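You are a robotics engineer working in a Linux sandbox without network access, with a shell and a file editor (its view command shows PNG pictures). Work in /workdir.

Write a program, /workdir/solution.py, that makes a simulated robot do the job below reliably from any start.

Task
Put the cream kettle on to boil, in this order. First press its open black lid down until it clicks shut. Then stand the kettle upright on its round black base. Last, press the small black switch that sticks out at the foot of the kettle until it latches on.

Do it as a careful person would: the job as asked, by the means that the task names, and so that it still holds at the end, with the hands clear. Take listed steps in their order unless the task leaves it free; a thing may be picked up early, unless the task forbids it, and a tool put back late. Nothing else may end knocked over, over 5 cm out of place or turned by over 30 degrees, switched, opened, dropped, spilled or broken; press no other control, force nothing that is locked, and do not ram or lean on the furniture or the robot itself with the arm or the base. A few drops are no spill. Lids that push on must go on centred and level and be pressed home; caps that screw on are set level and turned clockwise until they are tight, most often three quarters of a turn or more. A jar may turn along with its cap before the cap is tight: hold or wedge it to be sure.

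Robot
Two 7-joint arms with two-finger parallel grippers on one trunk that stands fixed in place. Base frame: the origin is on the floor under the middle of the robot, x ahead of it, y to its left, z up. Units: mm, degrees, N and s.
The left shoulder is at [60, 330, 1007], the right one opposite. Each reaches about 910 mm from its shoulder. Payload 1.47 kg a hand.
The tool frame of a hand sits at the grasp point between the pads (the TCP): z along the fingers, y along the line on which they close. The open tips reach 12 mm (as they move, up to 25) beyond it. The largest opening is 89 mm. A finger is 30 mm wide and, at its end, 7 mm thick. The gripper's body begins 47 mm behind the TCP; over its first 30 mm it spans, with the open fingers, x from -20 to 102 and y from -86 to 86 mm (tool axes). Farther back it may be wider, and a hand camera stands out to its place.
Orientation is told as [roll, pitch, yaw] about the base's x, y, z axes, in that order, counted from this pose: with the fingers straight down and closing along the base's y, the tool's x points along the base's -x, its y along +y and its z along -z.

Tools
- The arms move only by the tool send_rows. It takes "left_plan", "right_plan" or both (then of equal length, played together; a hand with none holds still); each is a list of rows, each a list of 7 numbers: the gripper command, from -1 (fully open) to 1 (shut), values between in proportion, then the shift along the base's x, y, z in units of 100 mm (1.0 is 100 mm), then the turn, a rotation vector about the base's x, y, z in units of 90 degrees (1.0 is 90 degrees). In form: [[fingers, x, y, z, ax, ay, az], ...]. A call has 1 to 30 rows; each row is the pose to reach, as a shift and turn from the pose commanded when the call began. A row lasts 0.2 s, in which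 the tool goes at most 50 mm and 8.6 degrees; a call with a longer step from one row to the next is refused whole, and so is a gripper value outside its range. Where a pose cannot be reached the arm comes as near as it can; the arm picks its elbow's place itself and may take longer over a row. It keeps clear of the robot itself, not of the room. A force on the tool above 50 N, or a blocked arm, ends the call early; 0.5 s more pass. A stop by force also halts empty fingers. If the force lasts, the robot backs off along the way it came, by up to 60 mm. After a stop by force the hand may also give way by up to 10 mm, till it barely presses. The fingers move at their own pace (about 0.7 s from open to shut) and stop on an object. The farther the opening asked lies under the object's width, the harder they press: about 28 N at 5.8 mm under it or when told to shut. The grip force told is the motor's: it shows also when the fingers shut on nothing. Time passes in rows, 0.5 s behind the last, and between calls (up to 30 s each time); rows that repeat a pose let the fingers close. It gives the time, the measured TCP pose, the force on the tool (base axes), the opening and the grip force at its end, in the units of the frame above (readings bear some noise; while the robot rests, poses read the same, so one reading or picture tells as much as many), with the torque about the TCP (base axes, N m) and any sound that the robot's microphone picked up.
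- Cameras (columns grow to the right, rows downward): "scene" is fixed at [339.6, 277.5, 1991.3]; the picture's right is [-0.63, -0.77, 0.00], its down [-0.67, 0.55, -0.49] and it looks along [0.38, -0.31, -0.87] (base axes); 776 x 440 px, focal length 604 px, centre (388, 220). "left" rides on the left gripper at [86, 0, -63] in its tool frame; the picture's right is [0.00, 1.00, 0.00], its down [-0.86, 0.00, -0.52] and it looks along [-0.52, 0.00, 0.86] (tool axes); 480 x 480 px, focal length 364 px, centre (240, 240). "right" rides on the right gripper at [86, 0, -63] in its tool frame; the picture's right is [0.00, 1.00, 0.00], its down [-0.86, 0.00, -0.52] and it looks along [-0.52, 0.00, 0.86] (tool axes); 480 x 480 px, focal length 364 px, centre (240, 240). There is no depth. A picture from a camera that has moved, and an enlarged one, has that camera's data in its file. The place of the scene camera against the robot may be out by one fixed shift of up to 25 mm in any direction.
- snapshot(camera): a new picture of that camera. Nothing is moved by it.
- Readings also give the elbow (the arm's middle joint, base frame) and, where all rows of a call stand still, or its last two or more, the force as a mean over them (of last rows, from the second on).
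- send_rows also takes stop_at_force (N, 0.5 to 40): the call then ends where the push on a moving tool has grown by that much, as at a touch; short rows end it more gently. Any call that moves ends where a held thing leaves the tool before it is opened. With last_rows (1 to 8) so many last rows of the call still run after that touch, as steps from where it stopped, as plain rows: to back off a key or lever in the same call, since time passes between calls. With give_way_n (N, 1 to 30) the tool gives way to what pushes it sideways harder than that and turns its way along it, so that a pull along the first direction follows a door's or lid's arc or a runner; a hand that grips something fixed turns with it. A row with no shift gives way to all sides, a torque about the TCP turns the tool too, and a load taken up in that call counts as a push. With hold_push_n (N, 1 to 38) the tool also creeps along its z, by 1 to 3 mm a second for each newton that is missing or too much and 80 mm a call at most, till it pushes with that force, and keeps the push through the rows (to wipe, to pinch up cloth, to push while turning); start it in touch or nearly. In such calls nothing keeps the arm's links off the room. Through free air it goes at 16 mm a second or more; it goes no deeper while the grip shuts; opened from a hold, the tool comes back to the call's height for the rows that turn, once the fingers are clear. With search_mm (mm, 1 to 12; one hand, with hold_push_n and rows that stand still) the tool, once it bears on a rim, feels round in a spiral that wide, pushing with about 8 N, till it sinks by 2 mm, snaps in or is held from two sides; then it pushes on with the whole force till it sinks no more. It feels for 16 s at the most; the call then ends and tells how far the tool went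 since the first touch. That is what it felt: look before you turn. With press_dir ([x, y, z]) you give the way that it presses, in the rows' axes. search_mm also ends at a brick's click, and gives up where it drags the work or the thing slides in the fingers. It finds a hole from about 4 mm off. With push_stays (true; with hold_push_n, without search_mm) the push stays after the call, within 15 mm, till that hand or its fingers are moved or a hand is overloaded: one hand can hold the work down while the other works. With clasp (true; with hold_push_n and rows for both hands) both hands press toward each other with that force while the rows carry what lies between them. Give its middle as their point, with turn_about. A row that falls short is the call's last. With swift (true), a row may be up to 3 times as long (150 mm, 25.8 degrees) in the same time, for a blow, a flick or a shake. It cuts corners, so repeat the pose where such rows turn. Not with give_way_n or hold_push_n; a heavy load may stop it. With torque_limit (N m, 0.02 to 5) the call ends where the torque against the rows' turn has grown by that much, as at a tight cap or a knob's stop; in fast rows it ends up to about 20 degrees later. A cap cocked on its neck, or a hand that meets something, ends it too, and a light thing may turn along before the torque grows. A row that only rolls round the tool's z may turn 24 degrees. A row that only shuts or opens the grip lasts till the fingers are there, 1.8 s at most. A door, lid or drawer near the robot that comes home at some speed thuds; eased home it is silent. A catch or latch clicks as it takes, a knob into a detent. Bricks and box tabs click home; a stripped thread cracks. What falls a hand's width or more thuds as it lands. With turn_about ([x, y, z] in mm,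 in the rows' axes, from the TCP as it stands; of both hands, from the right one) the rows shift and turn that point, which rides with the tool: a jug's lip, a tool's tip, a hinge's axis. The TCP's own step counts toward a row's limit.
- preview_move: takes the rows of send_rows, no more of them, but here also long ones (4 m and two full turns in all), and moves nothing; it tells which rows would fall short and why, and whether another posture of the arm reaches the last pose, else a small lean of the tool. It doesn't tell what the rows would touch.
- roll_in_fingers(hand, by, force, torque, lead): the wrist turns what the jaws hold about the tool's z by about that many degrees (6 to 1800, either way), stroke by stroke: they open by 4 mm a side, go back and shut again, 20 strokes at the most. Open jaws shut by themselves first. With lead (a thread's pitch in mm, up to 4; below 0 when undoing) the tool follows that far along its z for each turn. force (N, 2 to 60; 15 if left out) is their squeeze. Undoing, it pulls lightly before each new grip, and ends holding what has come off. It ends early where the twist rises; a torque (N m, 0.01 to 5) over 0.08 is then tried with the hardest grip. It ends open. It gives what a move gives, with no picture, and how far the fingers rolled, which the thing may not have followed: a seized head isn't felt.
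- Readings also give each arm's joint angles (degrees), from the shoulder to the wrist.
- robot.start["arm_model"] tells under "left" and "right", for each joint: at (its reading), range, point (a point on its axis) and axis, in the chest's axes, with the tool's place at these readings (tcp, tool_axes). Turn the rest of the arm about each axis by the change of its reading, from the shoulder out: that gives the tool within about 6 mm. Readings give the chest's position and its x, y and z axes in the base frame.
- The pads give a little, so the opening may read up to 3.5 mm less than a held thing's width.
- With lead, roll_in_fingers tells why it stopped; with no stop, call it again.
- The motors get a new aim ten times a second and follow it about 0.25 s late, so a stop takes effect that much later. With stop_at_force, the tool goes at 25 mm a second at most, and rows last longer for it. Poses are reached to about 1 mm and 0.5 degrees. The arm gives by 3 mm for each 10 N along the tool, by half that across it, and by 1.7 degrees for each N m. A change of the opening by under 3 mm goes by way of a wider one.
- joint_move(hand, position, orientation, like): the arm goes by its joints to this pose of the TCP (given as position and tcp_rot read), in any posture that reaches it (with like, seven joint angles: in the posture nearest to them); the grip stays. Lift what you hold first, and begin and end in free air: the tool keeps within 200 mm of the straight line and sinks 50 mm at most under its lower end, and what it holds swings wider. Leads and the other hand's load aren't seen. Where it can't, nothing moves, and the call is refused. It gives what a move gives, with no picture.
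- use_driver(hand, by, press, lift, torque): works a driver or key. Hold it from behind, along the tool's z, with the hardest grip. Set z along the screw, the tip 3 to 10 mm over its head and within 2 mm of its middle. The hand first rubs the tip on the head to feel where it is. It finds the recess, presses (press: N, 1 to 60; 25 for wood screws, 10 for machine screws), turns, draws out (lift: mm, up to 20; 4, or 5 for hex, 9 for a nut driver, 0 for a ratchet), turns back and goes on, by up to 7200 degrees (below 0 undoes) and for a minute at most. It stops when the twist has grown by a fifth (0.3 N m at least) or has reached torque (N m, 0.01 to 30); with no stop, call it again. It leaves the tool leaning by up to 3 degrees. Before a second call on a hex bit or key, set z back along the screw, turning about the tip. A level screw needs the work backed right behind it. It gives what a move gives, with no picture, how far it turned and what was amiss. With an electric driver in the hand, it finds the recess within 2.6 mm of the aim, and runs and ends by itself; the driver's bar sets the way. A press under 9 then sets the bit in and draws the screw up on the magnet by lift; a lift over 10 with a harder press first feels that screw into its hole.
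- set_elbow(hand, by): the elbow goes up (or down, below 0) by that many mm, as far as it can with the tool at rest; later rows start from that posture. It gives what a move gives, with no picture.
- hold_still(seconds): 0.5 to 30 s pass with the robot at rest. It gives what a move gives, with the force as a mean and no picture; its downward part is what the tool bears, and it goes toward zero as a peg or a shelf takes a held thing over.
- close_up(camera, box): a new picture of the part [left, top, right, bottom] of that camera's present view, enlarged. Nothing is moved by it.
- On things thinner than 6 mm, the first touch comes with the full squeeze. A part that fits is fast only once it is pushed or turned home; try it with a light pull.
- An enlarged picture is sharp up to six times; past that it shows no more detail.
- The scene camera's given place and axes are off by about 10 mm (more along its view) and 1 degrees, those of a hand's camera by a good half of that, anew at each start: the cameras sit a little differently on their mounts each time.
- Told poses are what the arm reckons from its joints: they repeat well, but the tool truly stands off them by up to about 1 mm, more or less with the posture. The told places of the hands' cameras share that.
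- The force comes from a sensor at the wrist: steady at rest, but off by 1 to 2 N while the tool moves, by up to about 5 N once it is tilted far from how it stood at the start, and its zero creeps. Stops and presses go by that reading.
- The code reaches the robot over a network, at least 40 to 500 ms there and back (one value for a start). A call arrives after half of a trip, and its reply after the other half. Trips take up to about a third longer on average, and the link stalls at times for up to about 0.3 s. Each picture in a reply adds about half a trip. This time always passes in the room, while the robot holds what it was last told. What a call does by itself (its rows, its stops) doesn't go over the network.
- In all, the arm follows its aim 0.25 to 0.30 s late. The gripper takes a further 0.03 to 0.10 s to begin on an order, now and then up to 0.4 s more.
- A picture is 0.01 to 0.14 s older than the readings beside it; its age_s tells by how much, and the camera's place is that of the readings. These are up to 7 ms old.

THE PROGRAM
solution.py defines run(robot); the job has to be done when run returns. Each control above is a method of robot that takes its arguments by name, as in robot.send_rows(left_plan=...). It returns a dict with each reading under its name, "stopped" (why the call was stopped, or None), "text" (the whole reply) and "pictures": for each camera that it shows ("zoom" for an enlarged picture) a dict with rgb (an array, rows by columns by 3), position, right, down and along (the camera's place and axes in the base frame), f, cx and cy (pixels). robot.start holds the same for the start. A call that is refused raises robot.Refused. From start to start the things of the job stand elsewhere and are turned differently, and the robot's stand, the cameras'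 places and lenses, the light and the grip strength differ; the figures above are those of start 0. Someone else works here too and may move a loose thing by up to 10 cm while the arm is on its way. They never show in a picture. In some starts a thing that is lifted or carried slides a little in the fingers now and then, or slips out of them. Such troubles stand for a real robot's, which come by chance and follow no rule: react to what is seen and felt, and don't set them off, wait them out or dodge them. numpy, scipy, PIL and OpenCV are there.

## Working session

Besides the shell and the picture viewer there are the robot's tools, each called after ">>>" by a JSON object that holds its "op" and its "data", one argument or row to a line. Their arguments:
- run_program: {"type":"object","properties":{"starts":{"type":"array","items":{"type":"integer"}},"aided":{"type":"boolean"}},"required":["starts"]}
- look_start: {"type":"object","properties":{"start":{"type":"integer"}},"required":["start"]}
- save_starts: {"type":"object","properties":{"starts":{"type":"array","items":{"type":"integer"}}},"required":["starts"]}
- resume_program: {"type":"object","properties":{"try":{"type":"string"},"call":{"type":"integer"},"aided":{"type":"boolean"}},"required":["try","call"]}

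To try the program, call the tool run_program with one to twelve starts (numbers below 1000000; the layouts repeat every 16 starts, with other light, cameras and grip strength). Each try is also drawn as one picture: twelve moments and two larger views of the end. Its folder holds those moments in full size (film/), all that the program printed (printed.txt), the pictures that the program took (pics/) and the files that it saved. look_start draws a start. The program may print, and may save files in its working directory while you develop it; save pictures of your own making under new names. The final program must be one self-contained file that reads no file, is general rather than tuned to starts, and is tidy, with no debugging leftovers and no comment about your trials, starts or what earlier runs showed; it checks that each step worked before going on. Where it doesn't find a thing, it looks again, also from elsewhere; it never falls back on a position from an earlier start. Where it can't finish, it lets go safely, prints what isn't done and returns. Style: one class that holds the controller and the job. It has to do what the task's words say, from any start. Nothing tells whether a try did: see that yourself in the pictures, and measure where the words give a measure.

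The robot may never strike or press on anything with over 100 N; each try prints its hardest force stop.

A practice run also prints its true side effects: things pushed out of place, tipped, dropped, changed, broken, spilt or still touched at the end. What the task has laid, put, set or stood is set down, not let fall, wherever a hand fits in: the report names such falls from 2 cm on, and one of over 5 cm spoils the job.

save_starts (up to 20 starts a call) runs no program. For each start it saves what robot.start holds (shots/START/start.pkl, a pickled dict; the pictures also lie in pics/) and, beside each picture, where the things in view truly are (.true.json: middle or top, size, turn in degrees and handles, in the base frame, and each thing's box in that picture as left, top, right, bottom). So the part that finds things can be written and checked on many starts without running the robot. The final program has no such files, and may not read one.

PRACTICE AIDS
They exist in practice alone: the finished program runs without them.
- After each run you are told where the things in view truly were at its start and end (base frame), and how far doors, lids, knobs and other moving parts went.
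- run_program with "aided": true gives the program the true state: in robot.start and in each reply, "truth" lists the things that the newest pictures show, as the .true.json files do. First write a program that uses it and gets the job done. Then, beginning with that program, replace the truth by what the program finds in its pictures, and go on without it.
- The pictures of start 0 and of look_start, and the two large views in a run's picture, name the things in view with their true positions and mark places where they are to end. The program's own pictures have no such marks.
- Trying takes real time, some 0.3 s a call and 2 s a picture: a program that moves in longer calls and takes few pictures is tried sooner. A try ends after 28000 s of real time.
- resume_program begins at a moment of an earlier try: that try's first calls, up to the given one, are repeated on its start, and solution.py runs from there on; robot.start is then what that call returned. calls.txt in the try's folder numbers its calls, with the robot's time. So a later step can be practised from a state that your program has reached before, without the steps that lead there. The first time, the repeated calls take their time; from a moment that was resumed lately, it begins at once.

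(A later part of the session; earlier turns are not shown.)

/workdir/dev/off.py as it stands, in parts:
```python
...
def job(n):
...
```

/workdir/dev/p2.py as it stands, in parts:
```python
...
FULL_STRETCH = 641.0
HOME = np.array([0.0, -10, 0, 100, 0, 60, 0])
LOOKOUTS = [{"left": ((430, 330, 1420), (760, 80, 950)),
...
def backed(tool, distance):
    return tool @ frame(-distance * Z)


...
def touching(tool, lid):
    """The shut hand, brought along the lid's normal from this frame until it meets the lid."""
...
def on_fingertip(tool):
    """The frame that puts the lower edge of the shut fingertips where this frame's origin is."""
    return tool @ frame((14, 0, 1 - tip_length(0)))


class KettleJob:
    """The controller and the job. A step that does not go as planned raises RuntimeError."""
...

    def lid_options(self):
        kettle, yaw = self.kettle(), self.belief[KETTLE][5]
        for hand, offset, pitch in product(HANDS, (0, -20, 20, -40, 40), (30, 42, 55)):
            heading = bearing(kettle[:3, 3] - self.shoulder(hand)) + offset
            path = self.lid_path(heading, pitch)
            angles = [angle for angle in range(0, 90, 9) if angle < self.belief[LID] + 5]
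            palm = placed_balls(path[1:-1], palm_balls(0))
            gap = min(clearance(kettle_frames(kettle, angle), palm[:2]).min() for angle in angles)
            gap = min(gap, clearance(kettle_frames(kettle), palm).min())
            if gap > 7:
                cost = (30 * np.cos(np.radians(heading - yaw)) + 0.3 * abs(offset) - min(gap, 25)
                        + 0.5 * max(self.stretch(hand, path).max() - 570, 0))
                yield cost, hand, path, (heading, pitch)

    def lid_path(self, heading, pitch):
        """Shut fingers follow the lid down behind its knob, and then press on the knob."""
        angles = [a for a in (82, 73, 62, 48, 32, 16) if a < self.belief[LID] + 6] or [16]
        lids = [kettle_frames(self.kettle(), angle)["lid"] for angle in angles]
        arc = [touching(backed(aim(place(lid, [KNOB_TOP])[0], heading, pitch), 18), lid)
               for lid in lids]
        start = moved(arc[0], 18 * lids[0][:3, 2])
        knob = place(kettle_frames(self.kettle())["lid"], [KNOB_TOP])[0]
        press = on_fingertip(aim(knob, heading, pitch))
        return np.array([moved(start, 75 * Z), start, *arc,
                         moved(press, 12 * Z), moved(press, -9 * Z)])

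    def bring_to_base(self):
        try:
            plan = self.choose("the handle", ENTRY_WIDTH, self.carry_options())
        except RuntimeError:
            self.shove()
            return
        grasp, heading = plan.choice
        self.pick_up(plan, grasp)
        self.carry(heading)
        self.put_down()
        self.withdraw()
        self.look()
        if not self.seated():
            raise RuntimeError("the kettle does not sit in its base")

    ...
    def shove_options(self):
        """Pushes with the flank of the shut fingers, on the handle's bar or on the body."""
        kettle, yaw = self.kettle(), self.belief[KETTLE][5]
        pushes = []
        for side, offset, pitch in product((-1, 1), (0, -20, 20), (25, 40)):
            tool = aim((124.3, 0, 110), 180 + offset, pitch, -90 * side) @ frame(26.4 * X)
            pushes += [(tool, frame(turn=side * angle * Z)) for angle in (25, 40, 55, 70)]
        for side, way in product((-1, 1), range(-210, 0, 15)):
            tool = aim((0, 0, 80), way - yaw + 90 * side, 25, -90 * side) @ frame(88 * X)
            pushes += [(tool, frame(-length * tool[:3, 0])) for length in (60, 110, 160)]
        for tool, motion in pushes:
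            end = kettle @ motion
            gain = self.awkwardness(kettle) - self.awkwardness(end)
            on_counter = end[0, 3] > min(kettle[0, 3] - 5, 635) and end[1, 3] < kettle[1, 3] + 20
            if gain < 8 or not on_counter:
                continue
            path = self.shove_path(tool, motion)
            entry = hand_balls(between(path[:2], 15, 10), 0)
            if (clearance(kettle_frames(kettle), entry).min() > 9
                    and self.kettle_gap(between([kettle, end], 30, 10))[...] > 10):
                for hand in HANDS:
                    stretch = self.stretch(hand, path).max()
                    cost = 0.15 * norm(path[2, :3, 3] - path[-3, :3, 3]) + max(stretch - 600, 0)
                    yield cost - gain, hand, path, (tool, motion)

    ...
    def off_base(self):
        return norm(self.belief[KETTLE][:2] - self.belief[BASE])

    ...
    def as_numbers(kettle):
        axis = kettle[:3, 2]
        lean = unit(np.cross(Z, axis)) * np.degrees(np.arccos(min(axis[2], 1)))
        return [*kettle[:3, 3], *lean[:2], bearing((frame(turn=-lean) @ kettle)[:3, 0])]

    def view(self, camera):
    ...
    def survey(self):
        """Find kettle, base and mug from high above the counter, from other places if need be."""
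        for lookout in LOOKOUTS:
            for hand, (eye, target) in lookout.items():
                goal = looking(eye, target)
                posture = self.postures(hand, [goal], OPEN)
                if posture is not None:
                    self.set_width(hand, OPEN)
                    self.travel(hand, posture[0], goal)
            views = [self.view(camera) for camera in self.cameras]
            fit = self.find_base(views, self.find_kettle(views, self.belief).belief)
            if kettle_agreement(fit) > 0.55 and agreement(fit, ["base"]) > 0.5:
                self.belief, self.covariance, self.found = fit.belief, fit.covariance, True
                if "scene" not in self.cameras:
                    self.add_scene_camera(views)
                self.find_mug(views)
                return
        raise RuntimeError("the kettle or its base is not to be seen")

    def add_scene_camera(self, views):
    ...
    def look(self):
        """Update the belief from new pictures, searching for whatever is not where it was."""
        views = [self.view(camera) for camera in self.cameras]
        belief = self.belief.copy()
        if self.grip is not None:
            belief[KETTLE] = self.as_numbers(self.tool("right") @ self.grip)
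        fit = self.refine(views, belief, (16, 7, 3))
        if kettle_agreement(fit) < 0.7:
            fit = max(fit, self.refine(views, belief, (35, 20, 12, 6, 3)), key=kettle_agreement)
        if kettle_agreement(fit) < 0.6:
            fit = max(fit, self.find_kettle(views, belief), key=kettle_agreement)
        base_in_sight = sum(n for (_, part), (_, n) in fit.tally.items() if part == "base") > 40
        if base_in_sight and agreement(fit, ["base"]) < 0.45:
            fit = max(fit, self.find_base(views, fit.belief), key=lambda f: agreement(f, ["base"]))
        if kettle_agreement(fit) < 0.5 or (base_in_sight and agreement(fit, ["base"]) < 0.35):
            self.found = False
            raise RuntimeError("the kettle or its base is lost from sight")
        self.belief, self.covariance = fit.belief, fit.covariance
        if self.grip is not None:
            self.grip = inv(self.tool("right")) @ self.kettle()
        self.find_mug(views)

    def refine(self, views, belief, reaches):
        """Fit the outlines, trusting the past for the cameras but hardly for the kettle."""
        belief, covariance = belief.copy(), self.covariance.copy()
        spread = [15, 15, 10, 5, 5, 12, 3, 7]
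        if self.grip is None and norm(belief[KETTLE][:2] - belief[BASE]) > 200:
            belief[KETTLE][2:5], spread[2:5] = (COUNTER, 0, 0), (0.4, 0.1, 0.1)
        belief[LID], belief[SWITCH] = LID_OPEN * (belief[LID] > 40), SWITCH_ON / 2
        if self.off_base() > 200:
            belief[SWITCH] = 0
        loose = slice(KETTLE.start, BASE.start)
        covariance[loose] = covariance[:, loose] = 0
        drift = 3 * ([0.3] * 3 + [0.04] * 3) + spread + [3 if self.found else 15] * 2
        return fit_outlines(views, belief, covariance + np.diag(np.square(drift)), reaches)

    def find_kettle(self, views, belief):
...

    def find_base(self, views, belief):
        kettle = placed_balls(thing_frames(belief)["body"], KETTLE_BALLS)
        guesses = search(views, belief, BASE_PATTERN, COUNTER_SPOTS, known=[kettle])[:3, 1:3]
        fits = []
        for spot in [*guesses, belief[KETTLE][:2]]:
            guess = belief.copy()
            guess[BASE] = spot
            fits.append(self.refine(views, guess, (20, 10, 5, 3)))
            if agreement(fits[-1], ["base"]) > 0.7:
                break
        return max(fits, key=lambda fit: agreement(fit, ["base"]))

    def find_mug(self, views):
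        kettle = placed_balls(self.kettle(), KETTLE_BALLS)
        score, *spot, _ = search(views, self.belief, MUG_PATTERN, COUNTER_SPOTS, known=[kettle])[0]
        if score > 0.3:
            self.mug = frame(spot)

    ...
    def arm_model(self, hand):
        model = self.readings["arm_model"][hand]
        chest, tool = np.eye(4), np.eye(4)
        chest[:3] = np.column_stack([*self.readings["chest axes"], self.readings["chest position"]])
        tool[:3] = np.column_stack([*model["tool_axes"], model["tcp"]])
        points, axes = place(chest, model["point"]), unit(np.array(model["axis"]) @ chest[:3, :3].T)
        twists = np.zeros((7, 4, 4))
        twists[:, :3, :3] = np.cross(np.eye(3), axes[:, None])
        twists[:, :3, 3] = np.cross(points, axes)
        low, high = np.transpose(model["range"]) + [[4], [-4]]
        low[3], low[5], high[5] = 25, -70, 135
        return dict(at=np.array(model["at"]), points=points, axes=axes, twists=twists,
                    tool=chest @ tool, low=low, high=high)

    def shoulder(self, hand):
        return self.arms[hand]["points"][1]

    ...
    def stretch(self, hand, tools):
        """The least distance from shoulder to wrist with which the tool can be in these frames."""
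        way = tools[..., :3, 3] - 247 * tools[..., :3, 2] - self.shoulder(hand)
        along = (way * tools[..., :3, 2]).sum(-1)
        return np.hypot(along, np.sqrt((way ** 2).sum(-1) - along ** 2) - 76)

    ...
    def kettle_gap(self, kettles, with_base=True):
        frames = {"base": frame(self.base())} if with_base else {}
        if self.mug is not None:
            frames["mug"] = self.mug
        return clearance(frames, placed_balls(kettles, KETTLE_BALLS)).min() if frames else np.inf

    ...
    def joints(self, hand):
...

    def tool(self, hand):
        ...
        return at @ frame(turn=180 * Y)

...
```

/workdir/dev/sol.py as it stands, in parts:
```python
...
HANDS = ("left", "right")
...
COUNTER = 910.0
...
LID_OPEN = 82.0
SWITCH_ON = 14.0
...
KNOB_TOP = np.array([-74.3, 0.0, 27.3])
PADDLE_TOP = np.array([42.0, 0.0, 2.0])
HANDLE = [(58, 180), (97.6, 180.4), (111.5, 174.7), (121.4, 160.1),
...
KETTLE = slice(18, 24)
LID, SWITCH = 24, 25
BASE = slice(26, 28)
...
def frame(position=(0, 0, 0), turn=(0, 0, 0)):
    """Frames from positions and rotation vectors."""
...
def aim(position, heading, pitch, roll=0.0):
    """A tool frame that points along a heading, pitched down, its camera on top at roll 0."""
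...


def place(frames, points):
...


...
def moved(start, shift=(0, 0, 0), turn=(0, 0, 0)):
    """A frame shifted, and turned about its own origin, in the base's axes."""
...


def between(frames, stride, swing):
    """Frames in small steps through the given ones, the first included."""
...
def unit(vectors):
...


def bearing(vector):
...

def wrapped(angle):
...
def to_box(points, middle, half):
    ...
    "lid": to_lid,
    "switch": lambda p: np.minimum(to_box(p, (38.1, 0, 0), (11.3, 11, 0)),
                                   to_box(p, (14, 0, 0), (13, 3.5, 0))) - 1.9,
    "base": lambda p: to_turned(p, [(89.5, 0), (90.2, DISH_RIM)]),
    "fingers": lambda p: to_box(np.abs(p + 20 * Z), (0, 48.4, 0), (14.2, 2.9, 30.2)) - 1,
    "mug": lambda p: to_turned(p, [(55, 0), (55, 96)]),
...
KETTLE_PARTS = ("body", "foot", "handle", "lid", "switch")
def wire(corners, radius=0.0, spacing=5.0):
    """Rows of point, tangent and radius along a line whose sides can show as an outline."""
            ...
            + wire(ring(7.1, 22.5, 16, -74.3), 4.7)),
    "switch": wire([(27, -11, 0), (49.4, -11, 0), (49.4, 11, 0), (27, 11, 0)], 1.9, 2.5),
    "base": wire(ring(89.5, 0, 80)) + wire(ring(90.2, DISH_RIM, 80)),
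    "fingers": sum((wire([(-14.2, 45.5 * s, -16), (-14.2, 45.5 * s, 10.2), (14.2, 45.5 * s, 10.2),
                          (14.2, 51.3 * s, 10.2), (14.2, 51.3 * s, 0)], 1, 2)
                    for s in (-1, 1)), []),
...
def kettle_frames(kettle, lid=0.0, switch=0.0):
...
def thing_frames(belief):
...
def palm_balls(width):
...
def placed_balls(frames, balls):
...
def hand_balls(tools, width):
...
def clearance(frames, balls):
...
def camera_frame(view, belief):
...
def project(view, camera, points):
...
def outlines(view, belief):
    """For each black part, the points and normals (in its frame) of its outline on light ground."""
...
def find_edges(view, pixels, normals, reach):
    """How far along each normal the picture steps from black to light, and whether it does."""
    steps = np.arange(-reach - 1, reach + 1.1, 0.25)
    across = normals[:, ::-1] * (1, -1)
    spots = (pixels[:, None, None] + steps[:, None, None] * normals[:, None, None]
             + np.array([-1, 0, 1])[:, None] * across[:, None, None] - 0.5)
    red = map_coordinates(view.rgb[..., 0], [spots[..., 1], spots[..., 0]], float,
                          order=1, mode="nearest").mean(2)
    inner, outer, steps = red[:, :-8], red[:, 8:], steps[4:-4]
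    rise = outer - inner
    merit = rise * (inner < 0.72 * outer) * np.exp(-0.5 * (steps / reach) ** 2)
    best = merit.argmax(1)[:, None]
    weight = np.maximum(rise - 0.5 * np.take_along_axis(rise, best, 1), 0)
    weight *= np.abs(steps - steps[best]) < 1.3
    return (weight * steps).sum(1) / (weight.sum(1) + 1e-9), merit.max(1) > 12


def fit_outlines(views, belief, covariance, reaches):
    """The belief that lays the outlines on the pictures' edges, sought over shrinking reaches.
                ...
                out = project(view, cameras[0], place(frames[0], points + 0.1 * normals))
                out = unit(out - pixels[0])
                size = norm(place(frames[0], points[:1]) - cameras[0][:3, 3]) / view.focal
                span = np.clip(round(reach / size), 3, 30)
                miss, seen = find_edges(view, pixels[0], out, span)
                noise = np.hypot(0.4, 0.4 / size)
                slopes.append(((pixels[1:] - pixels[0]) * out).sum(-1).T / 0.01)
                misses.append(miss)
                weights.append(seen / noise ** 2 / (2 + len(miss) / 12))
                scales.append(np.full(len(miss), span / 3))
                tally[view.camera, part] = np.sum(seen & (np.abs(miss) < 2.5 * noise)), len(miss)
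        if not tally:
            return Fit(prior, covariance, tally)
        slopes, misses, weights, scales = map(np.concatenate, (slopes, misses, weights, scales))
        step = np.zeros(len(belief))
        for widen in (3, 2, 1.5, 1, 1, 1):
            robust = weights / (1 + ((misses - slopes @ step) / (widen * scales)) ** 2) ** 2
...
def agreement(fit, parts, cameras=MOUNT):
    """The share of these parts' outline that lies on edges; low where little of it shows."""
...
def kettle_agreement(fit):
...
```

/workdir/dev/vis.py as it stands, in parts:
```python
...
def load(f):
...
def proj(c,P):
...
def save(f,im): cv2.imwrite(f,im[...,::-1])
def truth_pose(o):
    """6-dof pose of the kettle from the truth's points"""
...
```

```bash
cd /workdir/dev; python - <<'E'
s=open('p2.py').read()
a=s.index("    def lid_options(self):"); b=s.index("    def bring_to_base(self):")
s=s[:a]+'''    def lid_options(self):
        kettle, yaw = self.kettle(), self.belief[KETTLE][5]
        falling = [kettle_frames(kettle, a) for a in range(82, 0, -10) if a < self.belief[LID] + 6]
        for hand, offset, pitch, radius in product(HANDS, (0, -20, 20, -40, 40), (22, 34, 46),
                                                   (76, 96, 106)):
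            heading = bearing(kettle[:3, 3] - self.shoulder(hand)) + offset
            path = self.lid_path(heading, pitch, radius)
            palm = placed_balls(path, palm_balls(0))
            gap = min(clearance(frames, palm[:4]).min() for frames in falling)
            gap = min(gap, clearance(kettle_frames(kettle), palm).min())
            entry = clearance(falling[0], hand_balls(between(path[:2], 10, 10), 0)).min()
            if min(gap, entry) > 7:
                cost = (25 * np.cos(np.radians(heading - yaw)) + 0.2 * abs(offset) - min(gap, 25)
                        + 0.5 * (radius - 76) + max(self.stretch(hand, path).max() - 590, 0))
                yield cost, hand, path, (heading, pitch, radius)

    def lid_path(self, heading, pitch, radius):
        """Shut fingers follow the lid down, this far from its hinge, and then press on its knob."""
        angles = [a for a in (82, 73, 62, 48, 32, 16) if a < self.belief[LID] + 6] or [16]
        lids = [kettle_frames(self.kettle(), angle)["lid"] for angle in angles]
        arc = [touching(backed(aim(place(lid, [(-radius, 0, 20)])[0], heading, pitch), 15), lid)
               for lid in lids]
        start = moved(arc[0], 18 * lids[0][:3, 2])
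        knob = place(kettle_frames(self.kettle())["lid"], [KNOB_TOP])[0]
        press = on_fingertip(aim(knob, heading, pitch))
        return np.array([moved(start, 55 * Z), start, *arc,
                         moved(press, 12 * Z), moved(press, -9 * Z)])

'''+s[b:]
s=s.replace("low[3], low[5], high[5] = 25, -70, 135","low[3], high[3], low[5], high[5] = 24, 160, -70, 135")
s=s.replace("HOME = np.array([0.0, -10, 0, 100, 0, 60, 0])","HOME = np.array([0.0, 0, 0, 95, 0, 35, 0])")
open('p2.py','w').write(s)
E
cat p1.py p2.py > sol.py; python off.py $(seq 0 15)
```

```text
0 [703 164 -54 ] mug False lid left [-14 34 106 ] | skew -75 pitch 17 head -5 str 577 548 q [-33 53 75 105 12 -10 -22 ] [-10 40 28 89 44 -32 -10 ] gap 77 sw [10 42 ] 2s
1 [ 675 233 -130 ] mug False lid left [31 22 76 ] | skew -75 pitch 17 head -12 str 586 550 q [108 75 -87 74 5 61 121 ] [ 19 47 -41 86 -22 -22 90 ] gap 81 sw [ 3 42 ] 2s
2 [ 724 9 -135 ] mug False lid right [27 22 76 ] | skew -75 pitch 17 head -17 str 460 607 q [120 61 -91 116 -13 35 127 ] [ 33 61 -52 65 -17 2 105 ] gap 93 sw [-2 42 ] 2s
3 [739 99 174 ] mug False lid left [-19 22 76 ] | shove left [ 739 99 -116 ] | skew -75 pitch 17 head -10 str 485 531 q [115 73 -90 119 35 12 83 ] [ 22 36 -33 102 -3 -26 64 ] gap 60 sw [ 5 42 ] 3s
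4 [760 250 -26 ] mug False lid left [ -7 34 106 ] | shove left [647 137 -26 ] | skew -82 pitch 17 head -6 str 601 609 q [-35 81 91 87 -34 27 -7 ] [ 16 49 -22 77 5 -15 55 ] gap 67 sw [16 42 ] 3s
5 [661 -45 172 ] mug False lid left [-32 22 76 ] | shove right [ 661 -45 -118 ] | skew -75 pitch 17 head -17 str 343 607 q [-55 -34 101 133 101 -33 1 ] [-139 -77 108 60 58 9 53 ] gap 66 sw [-2 42 ] 3s
6 [ 738 233 -160 ] mug False lid left [-8 22 76 ] | shove right [738 233 -90 ] | skew -75 pitch 17 head 5 str 563 575 q [ 82 39 -44 102 56 -22 24 ] [ 20 48 -5 75 35 -18 15 ] gap 56 sw [20 42 ] 3s
7 [ 790 120 -144 ] mug False lid left [ 4 22 76 ] | skew -68 pitch 17 head -16 str 592 611 q [ 95 66 -76 73 -11 58 128 ] [ 43 59 -58 74 -13 -1 104 ] gap 91 sw [-8 30 ] 2s
8 [633 119 -59 ] mug False lid right [58 22 76 ] | skew -75 pitch 17 head -7 str 479 557 q [ 60 7 -39 119 122 30 -87 ] [ 37 48 -48 75 136 4 -60 ] gap 127 sw [ 8 42 ] 2s
9 [ 765 149 -121 ] mug False lid left [26 22 76 ] | skew -75 pitch 17 head -2 str 545 513 q [106 89 -98 98 45 34 86 ] [ 17 36 -13 99 13 -26 40 ] gap 62 sw [13 42 ] 2s
10 [ 721 162 -121 ] mug False lid right [37 22 76 ] | skew -75 pitch 17 head -6 str 523 563 q [ 113 91 -100 102 45 38 88 ] [ 12 46 -12 82 21 -20 33 ] gap 62 sw [ 9 42 ] 2s
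11 [ 766 121 -158 ] mug False lid left [ 4 22 76 ] | skew -61 pitch 17 head 0 str 633 612 q [ 87 76 -82 49 2 80 125 ] [ 21 58 -28 62 -13 -9 79 ] gap 75 sw [ 1 42 ] 2s
12 [636 64 -68 ] mug False lid right [74 22 76 ] | skew -75 pitch 17 head -13 str 437 607 q [ -1 10 9 134 -44 -43 66 ] [ 26 62 -42 64 23 -6 58 ] gap 55 sw [ 2 42 ] 2s
13 [ 629 152 -102 ] mug False lid right [60 22 76 ] | skew -61 pitch 17 head -11 str 407 622 q [110 13 -58 139 51 -40 23 ] [ 43 75 -67 55 35 9 72 ] gap 65 sw [ 5 30 ] 2s
14 [649 228 -28 ] mug False lid left [ 10 34 106 ] | skew -82 pitch 17 head 1 str 634 589 q [-21 68 77 82 -11 15 -16 ] [ 18 51 -11 71 30 -15 24 ] gap 72 sw [23 42 ] 2s
15 [ 638 182 -174 ] mug False lid left [-14 22 76 ] | shove left [ 638 182 -104 ] | skew -68 pitch 17 head -14 str 440 607 q [128 57 -83 127 71 -7 38 ] [ 45 77 -73 60 57 9 55 ] gap 63 sw [-6 30 ] 2s
```

```bash
cd /workdir/dev; cat > off2.py <<'E'
from off import *
np.set_printoptions(suppress=True,precision=1,linewidth=200)
for n in map(int,sys.argv[1:]):
    t=job(n); f=t.robot; f.snapshot=lambda camera: f.start
    j=KettleJob(f); t0=time.time()
    views=[j.view(c) for c in j.cameras]
    fit=j.find_kettle(views,j.belief); t1=time.time(); fit=j.find_base(views,fit.belief); t2=time.time()
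    s=f"{n} K {kettle_agreement(fit):.2f} B {agreement(fit,['base']):.2f} F {agreement(fit,['fingers']):.2f} dK {(fit.belief-t.belief)[[18,19,23,24,25]]} dB {(fit.belief-t.belief)[BASE]}"
    j.belief,j.covariance,j.found=fit.belief,fit.covariance,True
    j.add_scene_camera(views); t3=time.time(); j.find_mug(views)
    s+=f" | {len(j.cameras)} dK {(j.belief-t.belief)[[18,19,23]]} dB {(j.belief-t.belief)[BASE]} mug {None if j.mug is None else j.mug[:2,3]} t {t1-t0:.0f} {t2-t1:.0f} {t3-t2:.0f} {time.time()-t3:.1f}"
    print(' '.join(s.split()),flush=True)
E
(OMP_NUM_THREADS=1 python off2.py $(seq 0 7) > /tmp/o1 2>&1 &  OMP_NUM_THREADS=1 python off2.py $(seq 8 15) > /tmp/o2 2>&1; wait); cat /tmp/o1 /tmp/o2
```

```text
0 K 0.93 B 0.95 F 0.89 dK [ 5.2 -0.5 0.6 -88.8 4.4] dB [ 9.8 -2.6] | 3 dK [ 4.9 -0.7 0.7] dB [ 8.2 -2.6] mug [ 600. -288.] t 5 1 3 0.1
1 K 0.95 B 0.96 F 0.94 dK [-0.7 -0.7 -0.4 1.2 5.2] dB [10.1 -2.3] | 3 dK [-0.3 -1.3 -0.1] dB [ 7.5 -3.3] mug [ 612. -288.] t 5 1 3 0.1
2 K 0.90 B 0.87 F 0.92 dK [ 2.4 -4.9 -0.4 -82. 5.8] dB [ 7.1 -6.6] | 3 dK [ 2.3 -4. 0.1] dB [ 5.7 -6.7] mug [ 600. -288.] t 5 1 3 0.1
3 K 0.88 B 0.96 F 0.93 dK [ -1.8 -2.9 -360.4 -81. 4.2] dB [ 0.1 -3.5] | 3 dK [ -0.1 -2.2 -360. ] dB [ 0.5 -3.5] mug None t 5 1 3 0.1
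4 K 0.84 B 0.97 F 0.87 dK [ 1.9 0.1 -0. 0. 1.8] dB [ 4.5 -1.6] | 3 dK [ 1.7 -0.6 0.3] dB [ 2.7 -1.2] mug [ 600. -336.] t 4 1 2 0.1
5 K 0.84 B 0.69 F 0.91 dK [ 2.5 0.5 -359.5 -80. 0.1] dB [ 9. -2.3] | 3 dK [ 1.5 1. -359.3] dB [ 3.7 -1.1] mug None t 4 3 3 0.1
6 K 0.93 B 0.92 F 0.87 dK [ 1.2 -5. -0.7 -81.6 4.6] dB [ 5.2 -7.3] | 3 dK [ 1.5 -4. -0.3] dB [ 4.5 -6.4] mug [ 600. -288.] t 4 1 2 0.1
7 K 0.96 B 0.93 F 0.87 dK [ 3.4 -2.3 -0.2 -82. 4.2] dB [ 7.1 -5.5] | 3 dK [ 3. -0.7 0.1] dB [ 5.5 -3.6] mug [ 600. -288.] t 4 1 2 0.1
8 K 0.90 B 0.97 F 0.89 dK [ 4.5 -1.8 0.8 -88.6 4.7] dB [10.3 -4.1] | 3 dK [ 4.2 -1.3 0.8] dB [ 8. -2.7] mug None t 4 1 2 0.1
9 K 0.97 B 0.96 F 0.88 dK [ 3.4 -6.1 -0.2 -82. 5.6] dB [ 4.3 -8.6] | 3 dK [ 2.9 -5.3 0. ] dB [ 3. -7.5] mug [ 612. -300.] t 4 1 2 0.1
10 K 0.97 B 0.96 F 0.93 dK [ 1.7 -4.4 -0.6 -82. 5.3] dB [ 5.4 -7.4] | 3 dK [ 1.4 -4. -0.4] dB [ 2.6 -7. ] mug [ 588. -288.] t 4 1 2 0.1
11 K 0.97 B 0.92 F 0.95 dK [ 2.4 -0.4 0.3 0. 4.1] dB [ 6.8 -1.8] | 3 dK [ 2.5 -0.2 0.5] dB [ 5.7 -1.8] mug [ 600. -240.] t 4 1 3 0.1
12 K 0.95 B 0.71 F 0.90 dK [ 2.7 -0.3 0.2 0. 4.4] dB [8.7 0.2] | 3 dK [ 2.4 -0.1 0.3] dB [6.8 0.8] mug None t 4 1 3 0.1
13 K 0.98 B 0.86 F 0.93 dK [ 0.9 -0.9 0.4 -0.5 6.2] dB [ 6.7 -2.1] | 3 dK [ 0.4 -0.9 0.5] dB [ 4.8 -2.1] mug None t 5 1 3 0.1
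14 K 0.78 B 0.97 F 0.76 dK [ 3.3 -1. -1.3 0.7 -1.5] dB [ 7.5 -2.8] | 2 dK [ 3.3 -1. -1.3] dB [ 7.5 -2.8] mug [ 600. -288.] t 6 1 2 0.0
15 K 0.89 B 0.97 F 0.90 dK [ 1.5 0.2 0.2 -79.9 1.8] dB [ 6.4 -1.3] | 3 dK [1.4 0.3 0.2] dB [ 5.1 -0.9] mug None t 4 1 2 0.1
```

```bash
cd /workdir/dev; cat > off3.py <<'E'
from off import *
import sol
np.set_printoptions(suppress=True,precision=2,linewidth=200)
M=[];res={}
for n in range(16):
    j=job(n); f=j.robot; f.snapshot=lambda camera: f.start
    views=[j.view(c) for c in j.cameras]; P=j.covariance.copy(); P[18:,18:]=np.diag([.4,.4,.1,.02,.02,.3,.1,.1,.4,.4])**2
    fit=fit_outlines(views,j.belief,P,(20,10,5,3)); M+=[fit.belief[:6],fit.belief[6:12]]
    for v in views:
        cam=camera_frame(v,fit.belief); F=dict(thing_frames(fit.belief),**v.fingers)
        for part,(p,nn) in outlines(v,fit.belief).items():
            q=project(v,cam,place(F[part],p)); o=unit(project(v,cam,place(F[part],p+.1*nn))-q); m,s=find_edges(v,q,o,5)
            for a,b,c in zip(p,m,s):
                if part=='fingers': k=('low' if a[0]<-14.3 and a[2]<10 else 'tip' if abs(a[0])<14 else 'end' if a[2]>10 else 'top', int(np.sign(a[1])), int((a[0]+15)//10) if abs(a[0])<14 else int(a[2]//10))
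                else: k=(part,int(a[2]>8) if part in('base','foot') else 0)
                if c: res.setdefault(k,[]).append(b)
print(np.mean(M,0),np.std(M,0))
for k in sorted(res): print(k,len(res[k]),np.percentile(res[k],[25,50,75]))
E
python off3.py
```

```text
[ 0.03 -0.38 -0.4   0.01  0.04  0.02] [2.64 3.29 6.48 0.37 0.37 0.28]
(np.str_('base'), 0) 798 [-0.79 -0.52 -0.2 ]
(np.str_('base'), 1) 959 [-0.36 -0.24 -0.1 ]
('end', -1, 1) 96 [-0.96 -0.63 -0.36]
('end', 1, 1) 93 [-0.69 -0.36 -0.21]
(np.str_('foot'), 0) 772 [-0.56 -0.31 -0.  ]
(np.str_('foot'), 1) 611 [-0.14 -0.05  0.04]
(np.str_('handle'), 0) 1925 [-0.42 -0.2   0.04]
(np.str_('lid'), 0) 149 [-0.35 -0.15  0.11]
('low', -1, -2) 52 [-0.05  0.12  0.34]
('low', -1, -1) 123 [-0.19  0.    0.22]
('low', -1, 0) 120 [-0.32 -0.08  0.12]
('low', 1, -2) 40 [-0.02  0.13  0.26]
('low', 1, -1) 130 [-0.11  0.08  0.25]
('low', 1, 0) 140 [-0.28 -0.05  0.15]
(np.str_('switch'), 0) 757 [-0.15  0.08  1.48]
('tip', -1, 0) 150 [-0.03  0.19  0.34]
('tip', -1, 1) 124 [0.11 0.26 0.38]
('tip', -1, 2) 158 [-0.22  0.2   0.42]
('tip', 1, 0) 153 [-0.17  0.17  0.35]
('tip', 1, 1) 125 [0.08 0.28 0.48]
('tip', 1, 2) 143 [-0.11  0.28  0.55]
('top', -1, 0) 151 [0.24 0.51 0.91]
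('top', 1, 0) 147 [0.61 0.81 1.09]
```

```bash
cd /workdir/dev; cat > t1.py <<'E'
from vis import *
from scipy.spatial.transform import Rotation
X=pickle.load(open('X.pkl','rb'))
def corrected(c,x):
    A=np.array([c['right'],c['down'],c['along']]).T; B=A@Rotation.from_rotvec(x[3:],degrees=True).as_matrix()
    return dict(c,position=np.array(c['position'])+A@x[:3],right=B[:,0],down=B[:,1],along=B[:,2])
d='../runs/009_start12/'; ims=[]
for f in ['k_13_left_open','k_17_right_open','k_18_right_open','k_19_right_open','k_27_right_shut','k_31_scenez_shut']:
    c,o=load(d+f+'.pkl'); c=corrected(c,X['009_start12'+('left' if 'left' in f else 'right' if 'right' in f else 'scene')]); p,R=truth_pose(o); p[2]=910; S=Rot.from_euler('z',R.as_euler('xyz',degrees=True)[2]-60,degrees=True).as_matrix()
    m=proj(c,p+S@[105,0,22]); r=32*c['f']/np.linalg.norm(p+S@[105,0,22]-c['position']); s=200/r
    im=cv2.warpAffine(c['rgb'],np.array([[s,0,200-s*(m[0]-.5)],[0,s,200-s*(m[1]-.5)]]),(400,400),flags=cv2.INTER_CUBIC); im=(255*(im/255.)**.7).astype(np.uint8)
    for z,col in ((19,(0,255,0)),(25,(255,0,0))):
        q=(proj(c,p+np.array([[97,-13,z],[123,-13,z],[123,13,z],[97,13,z]])@S.T)-m)*s+200
        cv2.polylines(im,[q.astype(np.int32)],True,col,1)
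    ims.append(im)
save('/tmp/a.png',np.vstack([np.hstack(ims[:3]),np.hstack(ims[3:])]))
E
python t1.py
```

```text
(no output)
```

View /tmp/a.png

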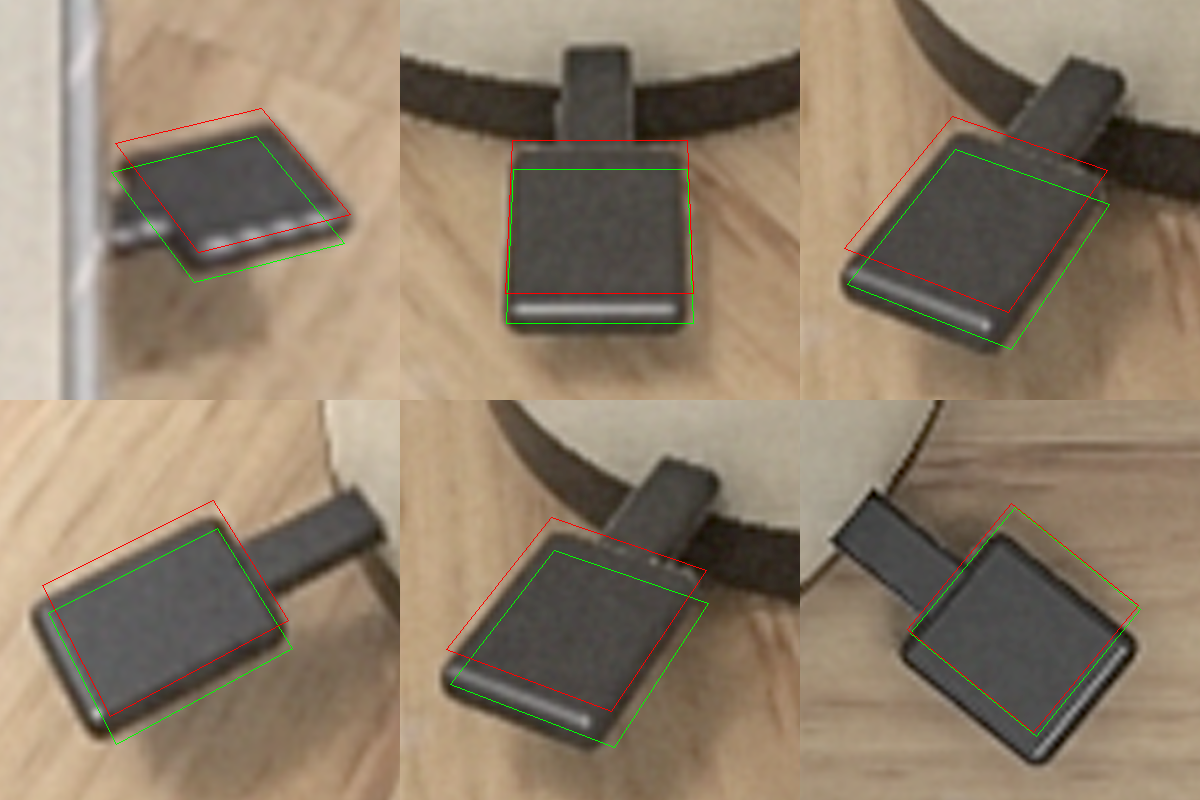

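```bash
cd /workdir/dev; cat > ed.py <<'E'
def sub(f,*pairs):
    s=open(f).read()
    for a,b in zip(pairs[::2],pairs[1::2]):
        assert s.count(a)==1,(s.count(a),a)
        s=s.replace(a,b)
    open(f,'w').write(s)
E
cat p1.py p2.py > sol.py; mkdir -p old; mv p1.py p2.py x?.py t?.py old/; python - <<'E'
from ed import sub
sub('sol.py',
"PADDLE_TOP = np.array([42.0, 0.0, 2.0])","PADDLE_TOP = np.array([42.0, 0.0, 3.0])",
"""to_box(p, (38.1, 0, 0), (11.3, 11, 0)),
                                   to_box(p, (14, 0, 0), (13, 3.5, 0))) - 1.9,""","""to_box(p, (39.1, 0, 0), (11.1, 10.1, 0)),
                                   to_box(p, (14, 0, 0), (13, 2.5, 0))) - 2.9,""",
"wire([(27, -11, 0), (49.4, -11, 0), (49.4, 11, 0), (27, 11, 0)], 1.9, 2.5)","wire([(28, -10.1, 0), (50.2, -10.1, 0), (50.2, 10.1, 0), (28, 10.1, 0)], 2.9, 2.5)",
"""    steps = np.arange(-reach - 1, reach + 1.1, 0.25)""","""    steps = np.arange(-reach - 1, reach + 2.6, 0.25)""",
"""    inner, outer, steps = red[:, :-8], red[:, 8:], steps[4:-4]
    rise = outer - inner
    merit = rise * (inner < 0.72 * outer) * np.exp(-0.5 * (steps / reach) ** 2)
""","""    inner, outer, beyond, steps = red[:, :-14], red[:, 8:-6], red[:, 14:], steps[4:-10]
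    rise, ground = outer - inner, np.minimum(outer, beyond)
    merit = (ground - inner) * (inner < 0.72 * ground) * np.exp(-0.5 * (steps / reach) ** 2)
""",
"    return (weight * steps).sum(1) / (weight.sum(1) + 1e-9), merit.max(1) > 12","    blur = 0.2  # blur eats into black things by this many pixels\n    return (weight * steps).sum(1) / (weight.sum(1) + 1e-9) + blur, merit.max(1) > 12",
"weights.append(seen / noise ** 2 / (2 + len(miss) / 12))","trust = 0.15 if part == \"fingers\" else 1\n                weights.append(trust * seen / noise ** 2 / (2 + len(miss) / 12))",
"(14.2, 2.9, 30.2)) - 1","(14.2, 3, 30.1)) - 1","(0, 48.4, 0)","(0, 48.5, 0)",
"""[(-14.2, 45.5 * s, -16), (-14.2, 45.5 * s, 10.2), (14.2, 45.5 * s, 10.2),
                          (14.2, 51.3 * s, 10.2), (14.2, 51.3 * s, 0)]""","""[(-14.2, 45.5 * s, -16), (-14.2, 45.5 * s, 10.2), (14.2, 45.4 * s, 10.2),
                          (14.2, 51.5 * s, 10.0), (14.2, 51.5 * s, 0)]""",
"""            fit = self.find_base(views, self.find_kettle(views, self.belief).belief)
            if kettle_agreement(fit) > 0.55 and agreement(fit, ["base"]) > 0.5:""","""            fit = self.find_base(views, self.find_kettle(views, self.belief).belief)
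            fit = self.find_lid(views, fit)
            if min(kettle_agreement(fit), agreement(fit, ["lid"]), agreement(fit, ["base"])) > 0.5:""",
"""        base_in_sight = sum(""","""        fit = self.find_lid(views, fit)
        base_in_sight = sum(""",
"""    def find_base(self, views, belief):""","""    def find_lid(self, views, fit):
        if agreement(fit, ["lid"]) > 0.6:
            return fit
        guess = fit.belief.copy()
        guess[LID] = LID_OPEN - guess[LID]
        return max(fit, self.refine(views, guess, (10, 5, 3)), key=lambda f: agreement(f, ["lid"]))

    def find_base(self, views, belief):""",
"""        if self.off_base() > 200:
            belief[SWITCH] = 0
""","",
"""        if self.grip is None and norm(belief[KETTLE][:2] - belief[BASE]) > 200:
            belief[KETTLE][2:5], spread[2:5] = (COUNTER, 0, 0), (0.4, 0.1, 0.1)
        belief[LID], belief[SWITCH] = LID_OPEN * (belief[LID] > 40), SWITCH_ON / 2
""","""        belief[LID], belief[SWITCH] = LID_OPEN * (belief[LID] > 40), SWITCH_ON / 2
        if self.grip is None and norm(belief[KETTLE][:2] - belief[BASE]) > 200:
            belief[KETTLE][2:5], spread[2:5] = (COUNTER, 0, 0), (0.4, 0.1, 0.1)
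            belief[SWITCH] = 0
""",
"self.kettle_gap(between([kettle, end], 30, 10))[...] > 10","self.kettle_gap(between([kettle, end], 30, 10)) > 10")
E
cat > wrap.py <<'E'


import pickle, time, sys
np.set_printoptions(suppress=True, precision=1, linewidth=220)
def _s(*a): print(' '.join(' '.join(str(x) for x in a).split()).replace('[ ','[').replace(' ]',']'))
class Logged(KettleJob):
    n = 0; nl = 0; truth = None; views = ()
    def call(self, control, **a):
        try: r = super().call(control, **a)
        except self.robot.Refused as e:
            _s('  REFUSED', control, e); raise
        self.n += 1
        h = a.get('hand') or ('left' if 'left_plan' in a else 'right')
        extra = [l[:170] for l in r['text'].split('\n') if not l.startswith(('left_', 'right_', 'chest', 'time', 'left joints', 'right joints', 'stops so')) and l.strip()]
        if control == 'joint_move':
            d = np.abs(self.joints(h) - a['like']).max()
            if d > 8 or extra: _s('  jm', self.n, h[0], 'posture off', round(d), extra)
        else:
            f = sys._getframe(1)
            while f.f_code.co_name in ('send', 'follow', '<genexpr>', 'creep'): f = f.f_back
            _s(' ', self.n, f.f_code.co_name, h[0], 't', r['time'], self.tool(h)[:3, 3].round(), 'F', r[h + '_ft_force'], 'w', r[h + '_width'], r[h + '_finger_force'], extra or '')
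        return r
    def view(self, camera):
        snap = self.robot.snapshot; me = self
        class R:
            def snapshot(s, camera):
                o = snap(camera=camera); me.n += 1
                for t in o.get('truth', []): me.T[t['name']] = t
                return o
        if camera == 'left': self.T = {}; self.views = []
        r, self.robot = self.robot, R()
        try: v = super().view(camera)
        finally: self.robot = r
        self.views.append(v)
        return v
    def refine(self, views, belief, reaches):
        f = super().refine(views, belief, reaches); self.fits.append(f); return f
    def report(self, tag):
        T = self.T; s = ''
        if all(k in T for k in ('kettle', 'kettle lid', 'kettle switch')):
            A = np.array([[31.5, 0, 98], [124.2, 0, 113], [61, 0, 199], [36, -62.4, 22]]); B = np.array([T['kettle']['centre'], T['kettle']['handles'][0], T['kettle lid']['pivot'], T['kettle switch']['pivot']])
            R = Rotation.align_vectors(B - B.mean(0), A - A.mean(0))[0]; t = np.array(self.as_numbers(frame(B.mean(0) - R.apply(A.mean(0)), R.as_rotvec(degrees=True))))
            d = self.belief[KETTLE] - t; d[5] = wrapped(d[5]); s = f"err {d} true {T['kettle lid']['now']} {T['kettle switch']['now']}"
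        if 'kettle base' in T:
            b = T['kettle base']; s += f" dB {self.belief[BASE] - (b.get('top') or b['centre'])[:2]}"
        f = [x for x in self.fits if x.belief is self.belief] or self.fits[-1:]
        _s(tag, self.nl, 'K', self.belief[KETTLE], self.belief[24:26], 'off', round(self.off_base(), 1), 'ag', *['%.2f' % agreement(f[0], p) for p in (KETTLE_PARTS, ['handle'], ['lid'], ['switch'], ['base'])], 'fits', len(self.fits), s)
    def logged(self, tag, fn):
        self.fits = []; before = (self.belief.copy(), self.covariance.copy(), None if self.grip is None else self.tool('right') @ self.grip)
        try: fn()
        finally:
            if self.fits:
                self.report(tag)
                pickle.dump(([tuple(v) for v in self.views], before, self.belief, self.fits[-1].belief), open(f'look_{self.nl:02d}.pkl', 'wb')); self.nl += 1
    def look(self): self.logged('LOOK', super().look)
    def survey(self):
        self.logged('SURVEY', super().survey); _s('cams', self.cameras, 'mug', None if self.mug is None else self.mug[:2, 3], 'base', self.belief[BASE])
    def choose(self, what, width, options):
        p = super().choose(what, width, options); c = p.choice
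        if what == 'the handle': c = (round(wrapped(bearing(c[0][:3, 2]) - 180)), round(-np.degrees(np.arcsin(c[0][2, 2]))), round(c[1]))
        elif 'side' in what: c = np.array(self.as_numbers(self.kettle() @ c[1]))
        _s('PLAN', what, p.hand, np.round(c), p.posture[0].round()); return p
def run(robot):
    Logged(robot).run()
E
cat sol.py wrap.py > ../solution.py
```

```text
(no output)
```

>>> {"op": "run_program", "data": {
  "starts": [0],
  "aided": true
}}

```text
start 0: the program ran to its end; ended at 209 s after 107 calls; force stops 0; side effects: none; picture: runs/011_start0/film.png
truly, at the start (base frame, mm): kettle lid middle [735.0, 122.0, 1166.0], turned to 81.8 degrees (shut 0.0, open 82.0); kettle middle [722.0, 139.0, 1008.0], turned -54.0 degrees; kettle base top [895.0, -200.0, 927.0], turned -124.0 degrees; kettle switch middle [658.0, 63.0, 932.0], turned to 0.0 degrees (shut 0.0, open 14.0)
truly, at the end (base frame, mm): kettle lid middle [897.0, -202.0, 1125.0], turned to -0.0 degrees (shut 0.0, open 82.0); kettle middle [894.0, -230.0, 1024.0], turned -95.0 degrees; kettle switch middle [797.0, -246.0, 939.0], turned to 14.0 degrees (shut 0.0, open 14.0); mug middle [600.0, -270.0, 957.0], turned 70.0 degrees; kettle base middle [895.0, -200.0, 921.0], turned -124.0 degrees; top sink unit drawer middle [725.0, -79.0, 778.0], slid to 0.0 (shut 0.0, open 475.0); kettle plug middle [1088.0, 60.0, 1060.0], turned -90.0 degrees; kettle base cord middle [1053.0, -44.0, 935.0]
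truly, parts that move: kettle lid turns from 0 (shut) to 82 (open) degrees: 81.8 at the start, -0 to 81.8 on the way, -0 at the end; kettle switch turns from 0 (shut) to 14 (open) degrees: 0 at the start, 0 to 14 on the way, 14 at the end; top sink unit drawer slides from 0 (shut) to 475 (open) mm: 0 at the start, 0 to 0 on the way, 0 at the end; second sink unit drawer slides from 0 (shut) to 475 (open) mm: 0 at the start, 0 to 0 on the way, 0 at the end
 59.3 14.6
LOOK 11 K [893.5 -201.4 937.4 0.1 0.4 -95.2] [-0.6 1.8] off 1.4 ag 0.87 0.56 0.88 0.93 0.96 fits 1 err [-0.6 -0.9 0. -0.1 -0. -0.2] true -0.0 0.0 dB [-0.1 -1.3]
76 put_down r t 157.7 [892. -323. 1047.] F [-0.8, -1.5, -7.5] w 59.3 15.0 ["stopped in row 11 (right hand): the force on the tool changed by as much as was asked; the commanded pose now lies on the row's line, as far along as the tool got"]
77 put_down r t 159.3 [893. -323. 1047.] F [-1.4, -1.2, -7.6] w 59.3 15.2 ["stopped in row 3 (right hand): the force on the tool changed by as much as was asked; the commanded pose now lies on the row's line, as far along as the tool got"]
78 put_down r t 160.9 [892. -323. 1047.] F [-1.0, -0.9, -7.5] w 59.3 15.4 ["stopped in row 3 (right hand): the force on the tool changed by as much as was asked; the commanded pose now lies on the row's line, as far along as the tool got"]
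79 set_width r t 164.0 [893. -324. 1043.] F [0.1, -0.5, -0.2] w 67.9 0.0
LOOK 12 K [895.5 -200.1 925.9 0. 0.1 -94.9] [-0.5 1.9] off 1.4 ag 0.83 0.53 0.82 0.93 0.93 fits 1 err [-1. -1.7 -0.3 -0.2 0.1 -0.] true -0.0 0.0 dB [-0.3 -1.4]
83 put_down r t 168.3 [892. -324. 1035.] F [-0.3, -0.3, -0.2] w 67.9 0.0
84 set_width r t 170.1 [892. -324. 1034.] F [-0.3, 0.2, 0.2] w 79.9 0.0
85 withdraw r t 172.6 [803. -317. 1052.] F [-0.1, 0.1, 0.5] w 79.9 0.1
LOOK 13 K [896.5 -199.3 926.2 0.1 -0.2 -94.9] [-0.6 1.3] off 2.0 ag 0.93 0.92 0.81 0.89 0.93 fits 1 err [0. -0.8 -0. -0.1 -0.1 -0.1] true -0.0 0.0 dB [0.4 -1.]
PLAN the switch right [25. 42.] [55. 25. -62. 102. 74. 38. -72.]
91 set_width r t 182.4 [803. -316. 1051.] F [0.4, 0.4, 0.2] w 0.0 22.5
LOOK 14 K [895.8 -199.1 926.4 -0.5 -0.2 -95.] [-0.7 2.] off 1.6 ag 0.98 0.97 0.85 0.95 0.90 fits 1 err [-0.6 -0.6 0.1 -0.7 -0.1 -0.2] true -0.0 0.0 dB [-0.5 0.]
98 switch_on r t 195.1 [785. -251. 995.] F [0.0, -0.5, 0.3] w 0.0 22.0
LOOK 15 K [896.1 -199.6 925.9 -0.6 -0.2 -95.] [-0.3 1.6] off 1.4 ag 0.96 0.96 0.85 0.84 0.88 fits 1 err [-0.4 -1.1 -0.3 -0.8 -0.2 -0.1] true -0.0 0.0 dB [-0.2 -0.1]
102 switch_on r t 202.1 [786. -251. 968.] F [-3.1, 0.2, 9.3] w 0.0 22.1 ['heard: click']
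103 switch_on r t 203.7 [786. -250. 984.] F [-0.1, 0.5, 0.2] w 0.0 22.1
104 withdraw r t 207.0 [712. -286. 1084.] F [-0.3, 0.3, -0.3] w 0.0 22.2
LOOK 16 K [896.1 -199. 926.3 -0.4 -0.1 -95.] [-0.7 15.1] off 1.6 ag 0.96 0.97 0.85 0.88 0.93 fits 1 err [-0.4 -0.5 0.1 -0.6 -0.1 -0.2] true -0.0 14.0 dB [-0.2 -0.1]
Done: the lid is shut, the kettle is on its base and switched on.
```

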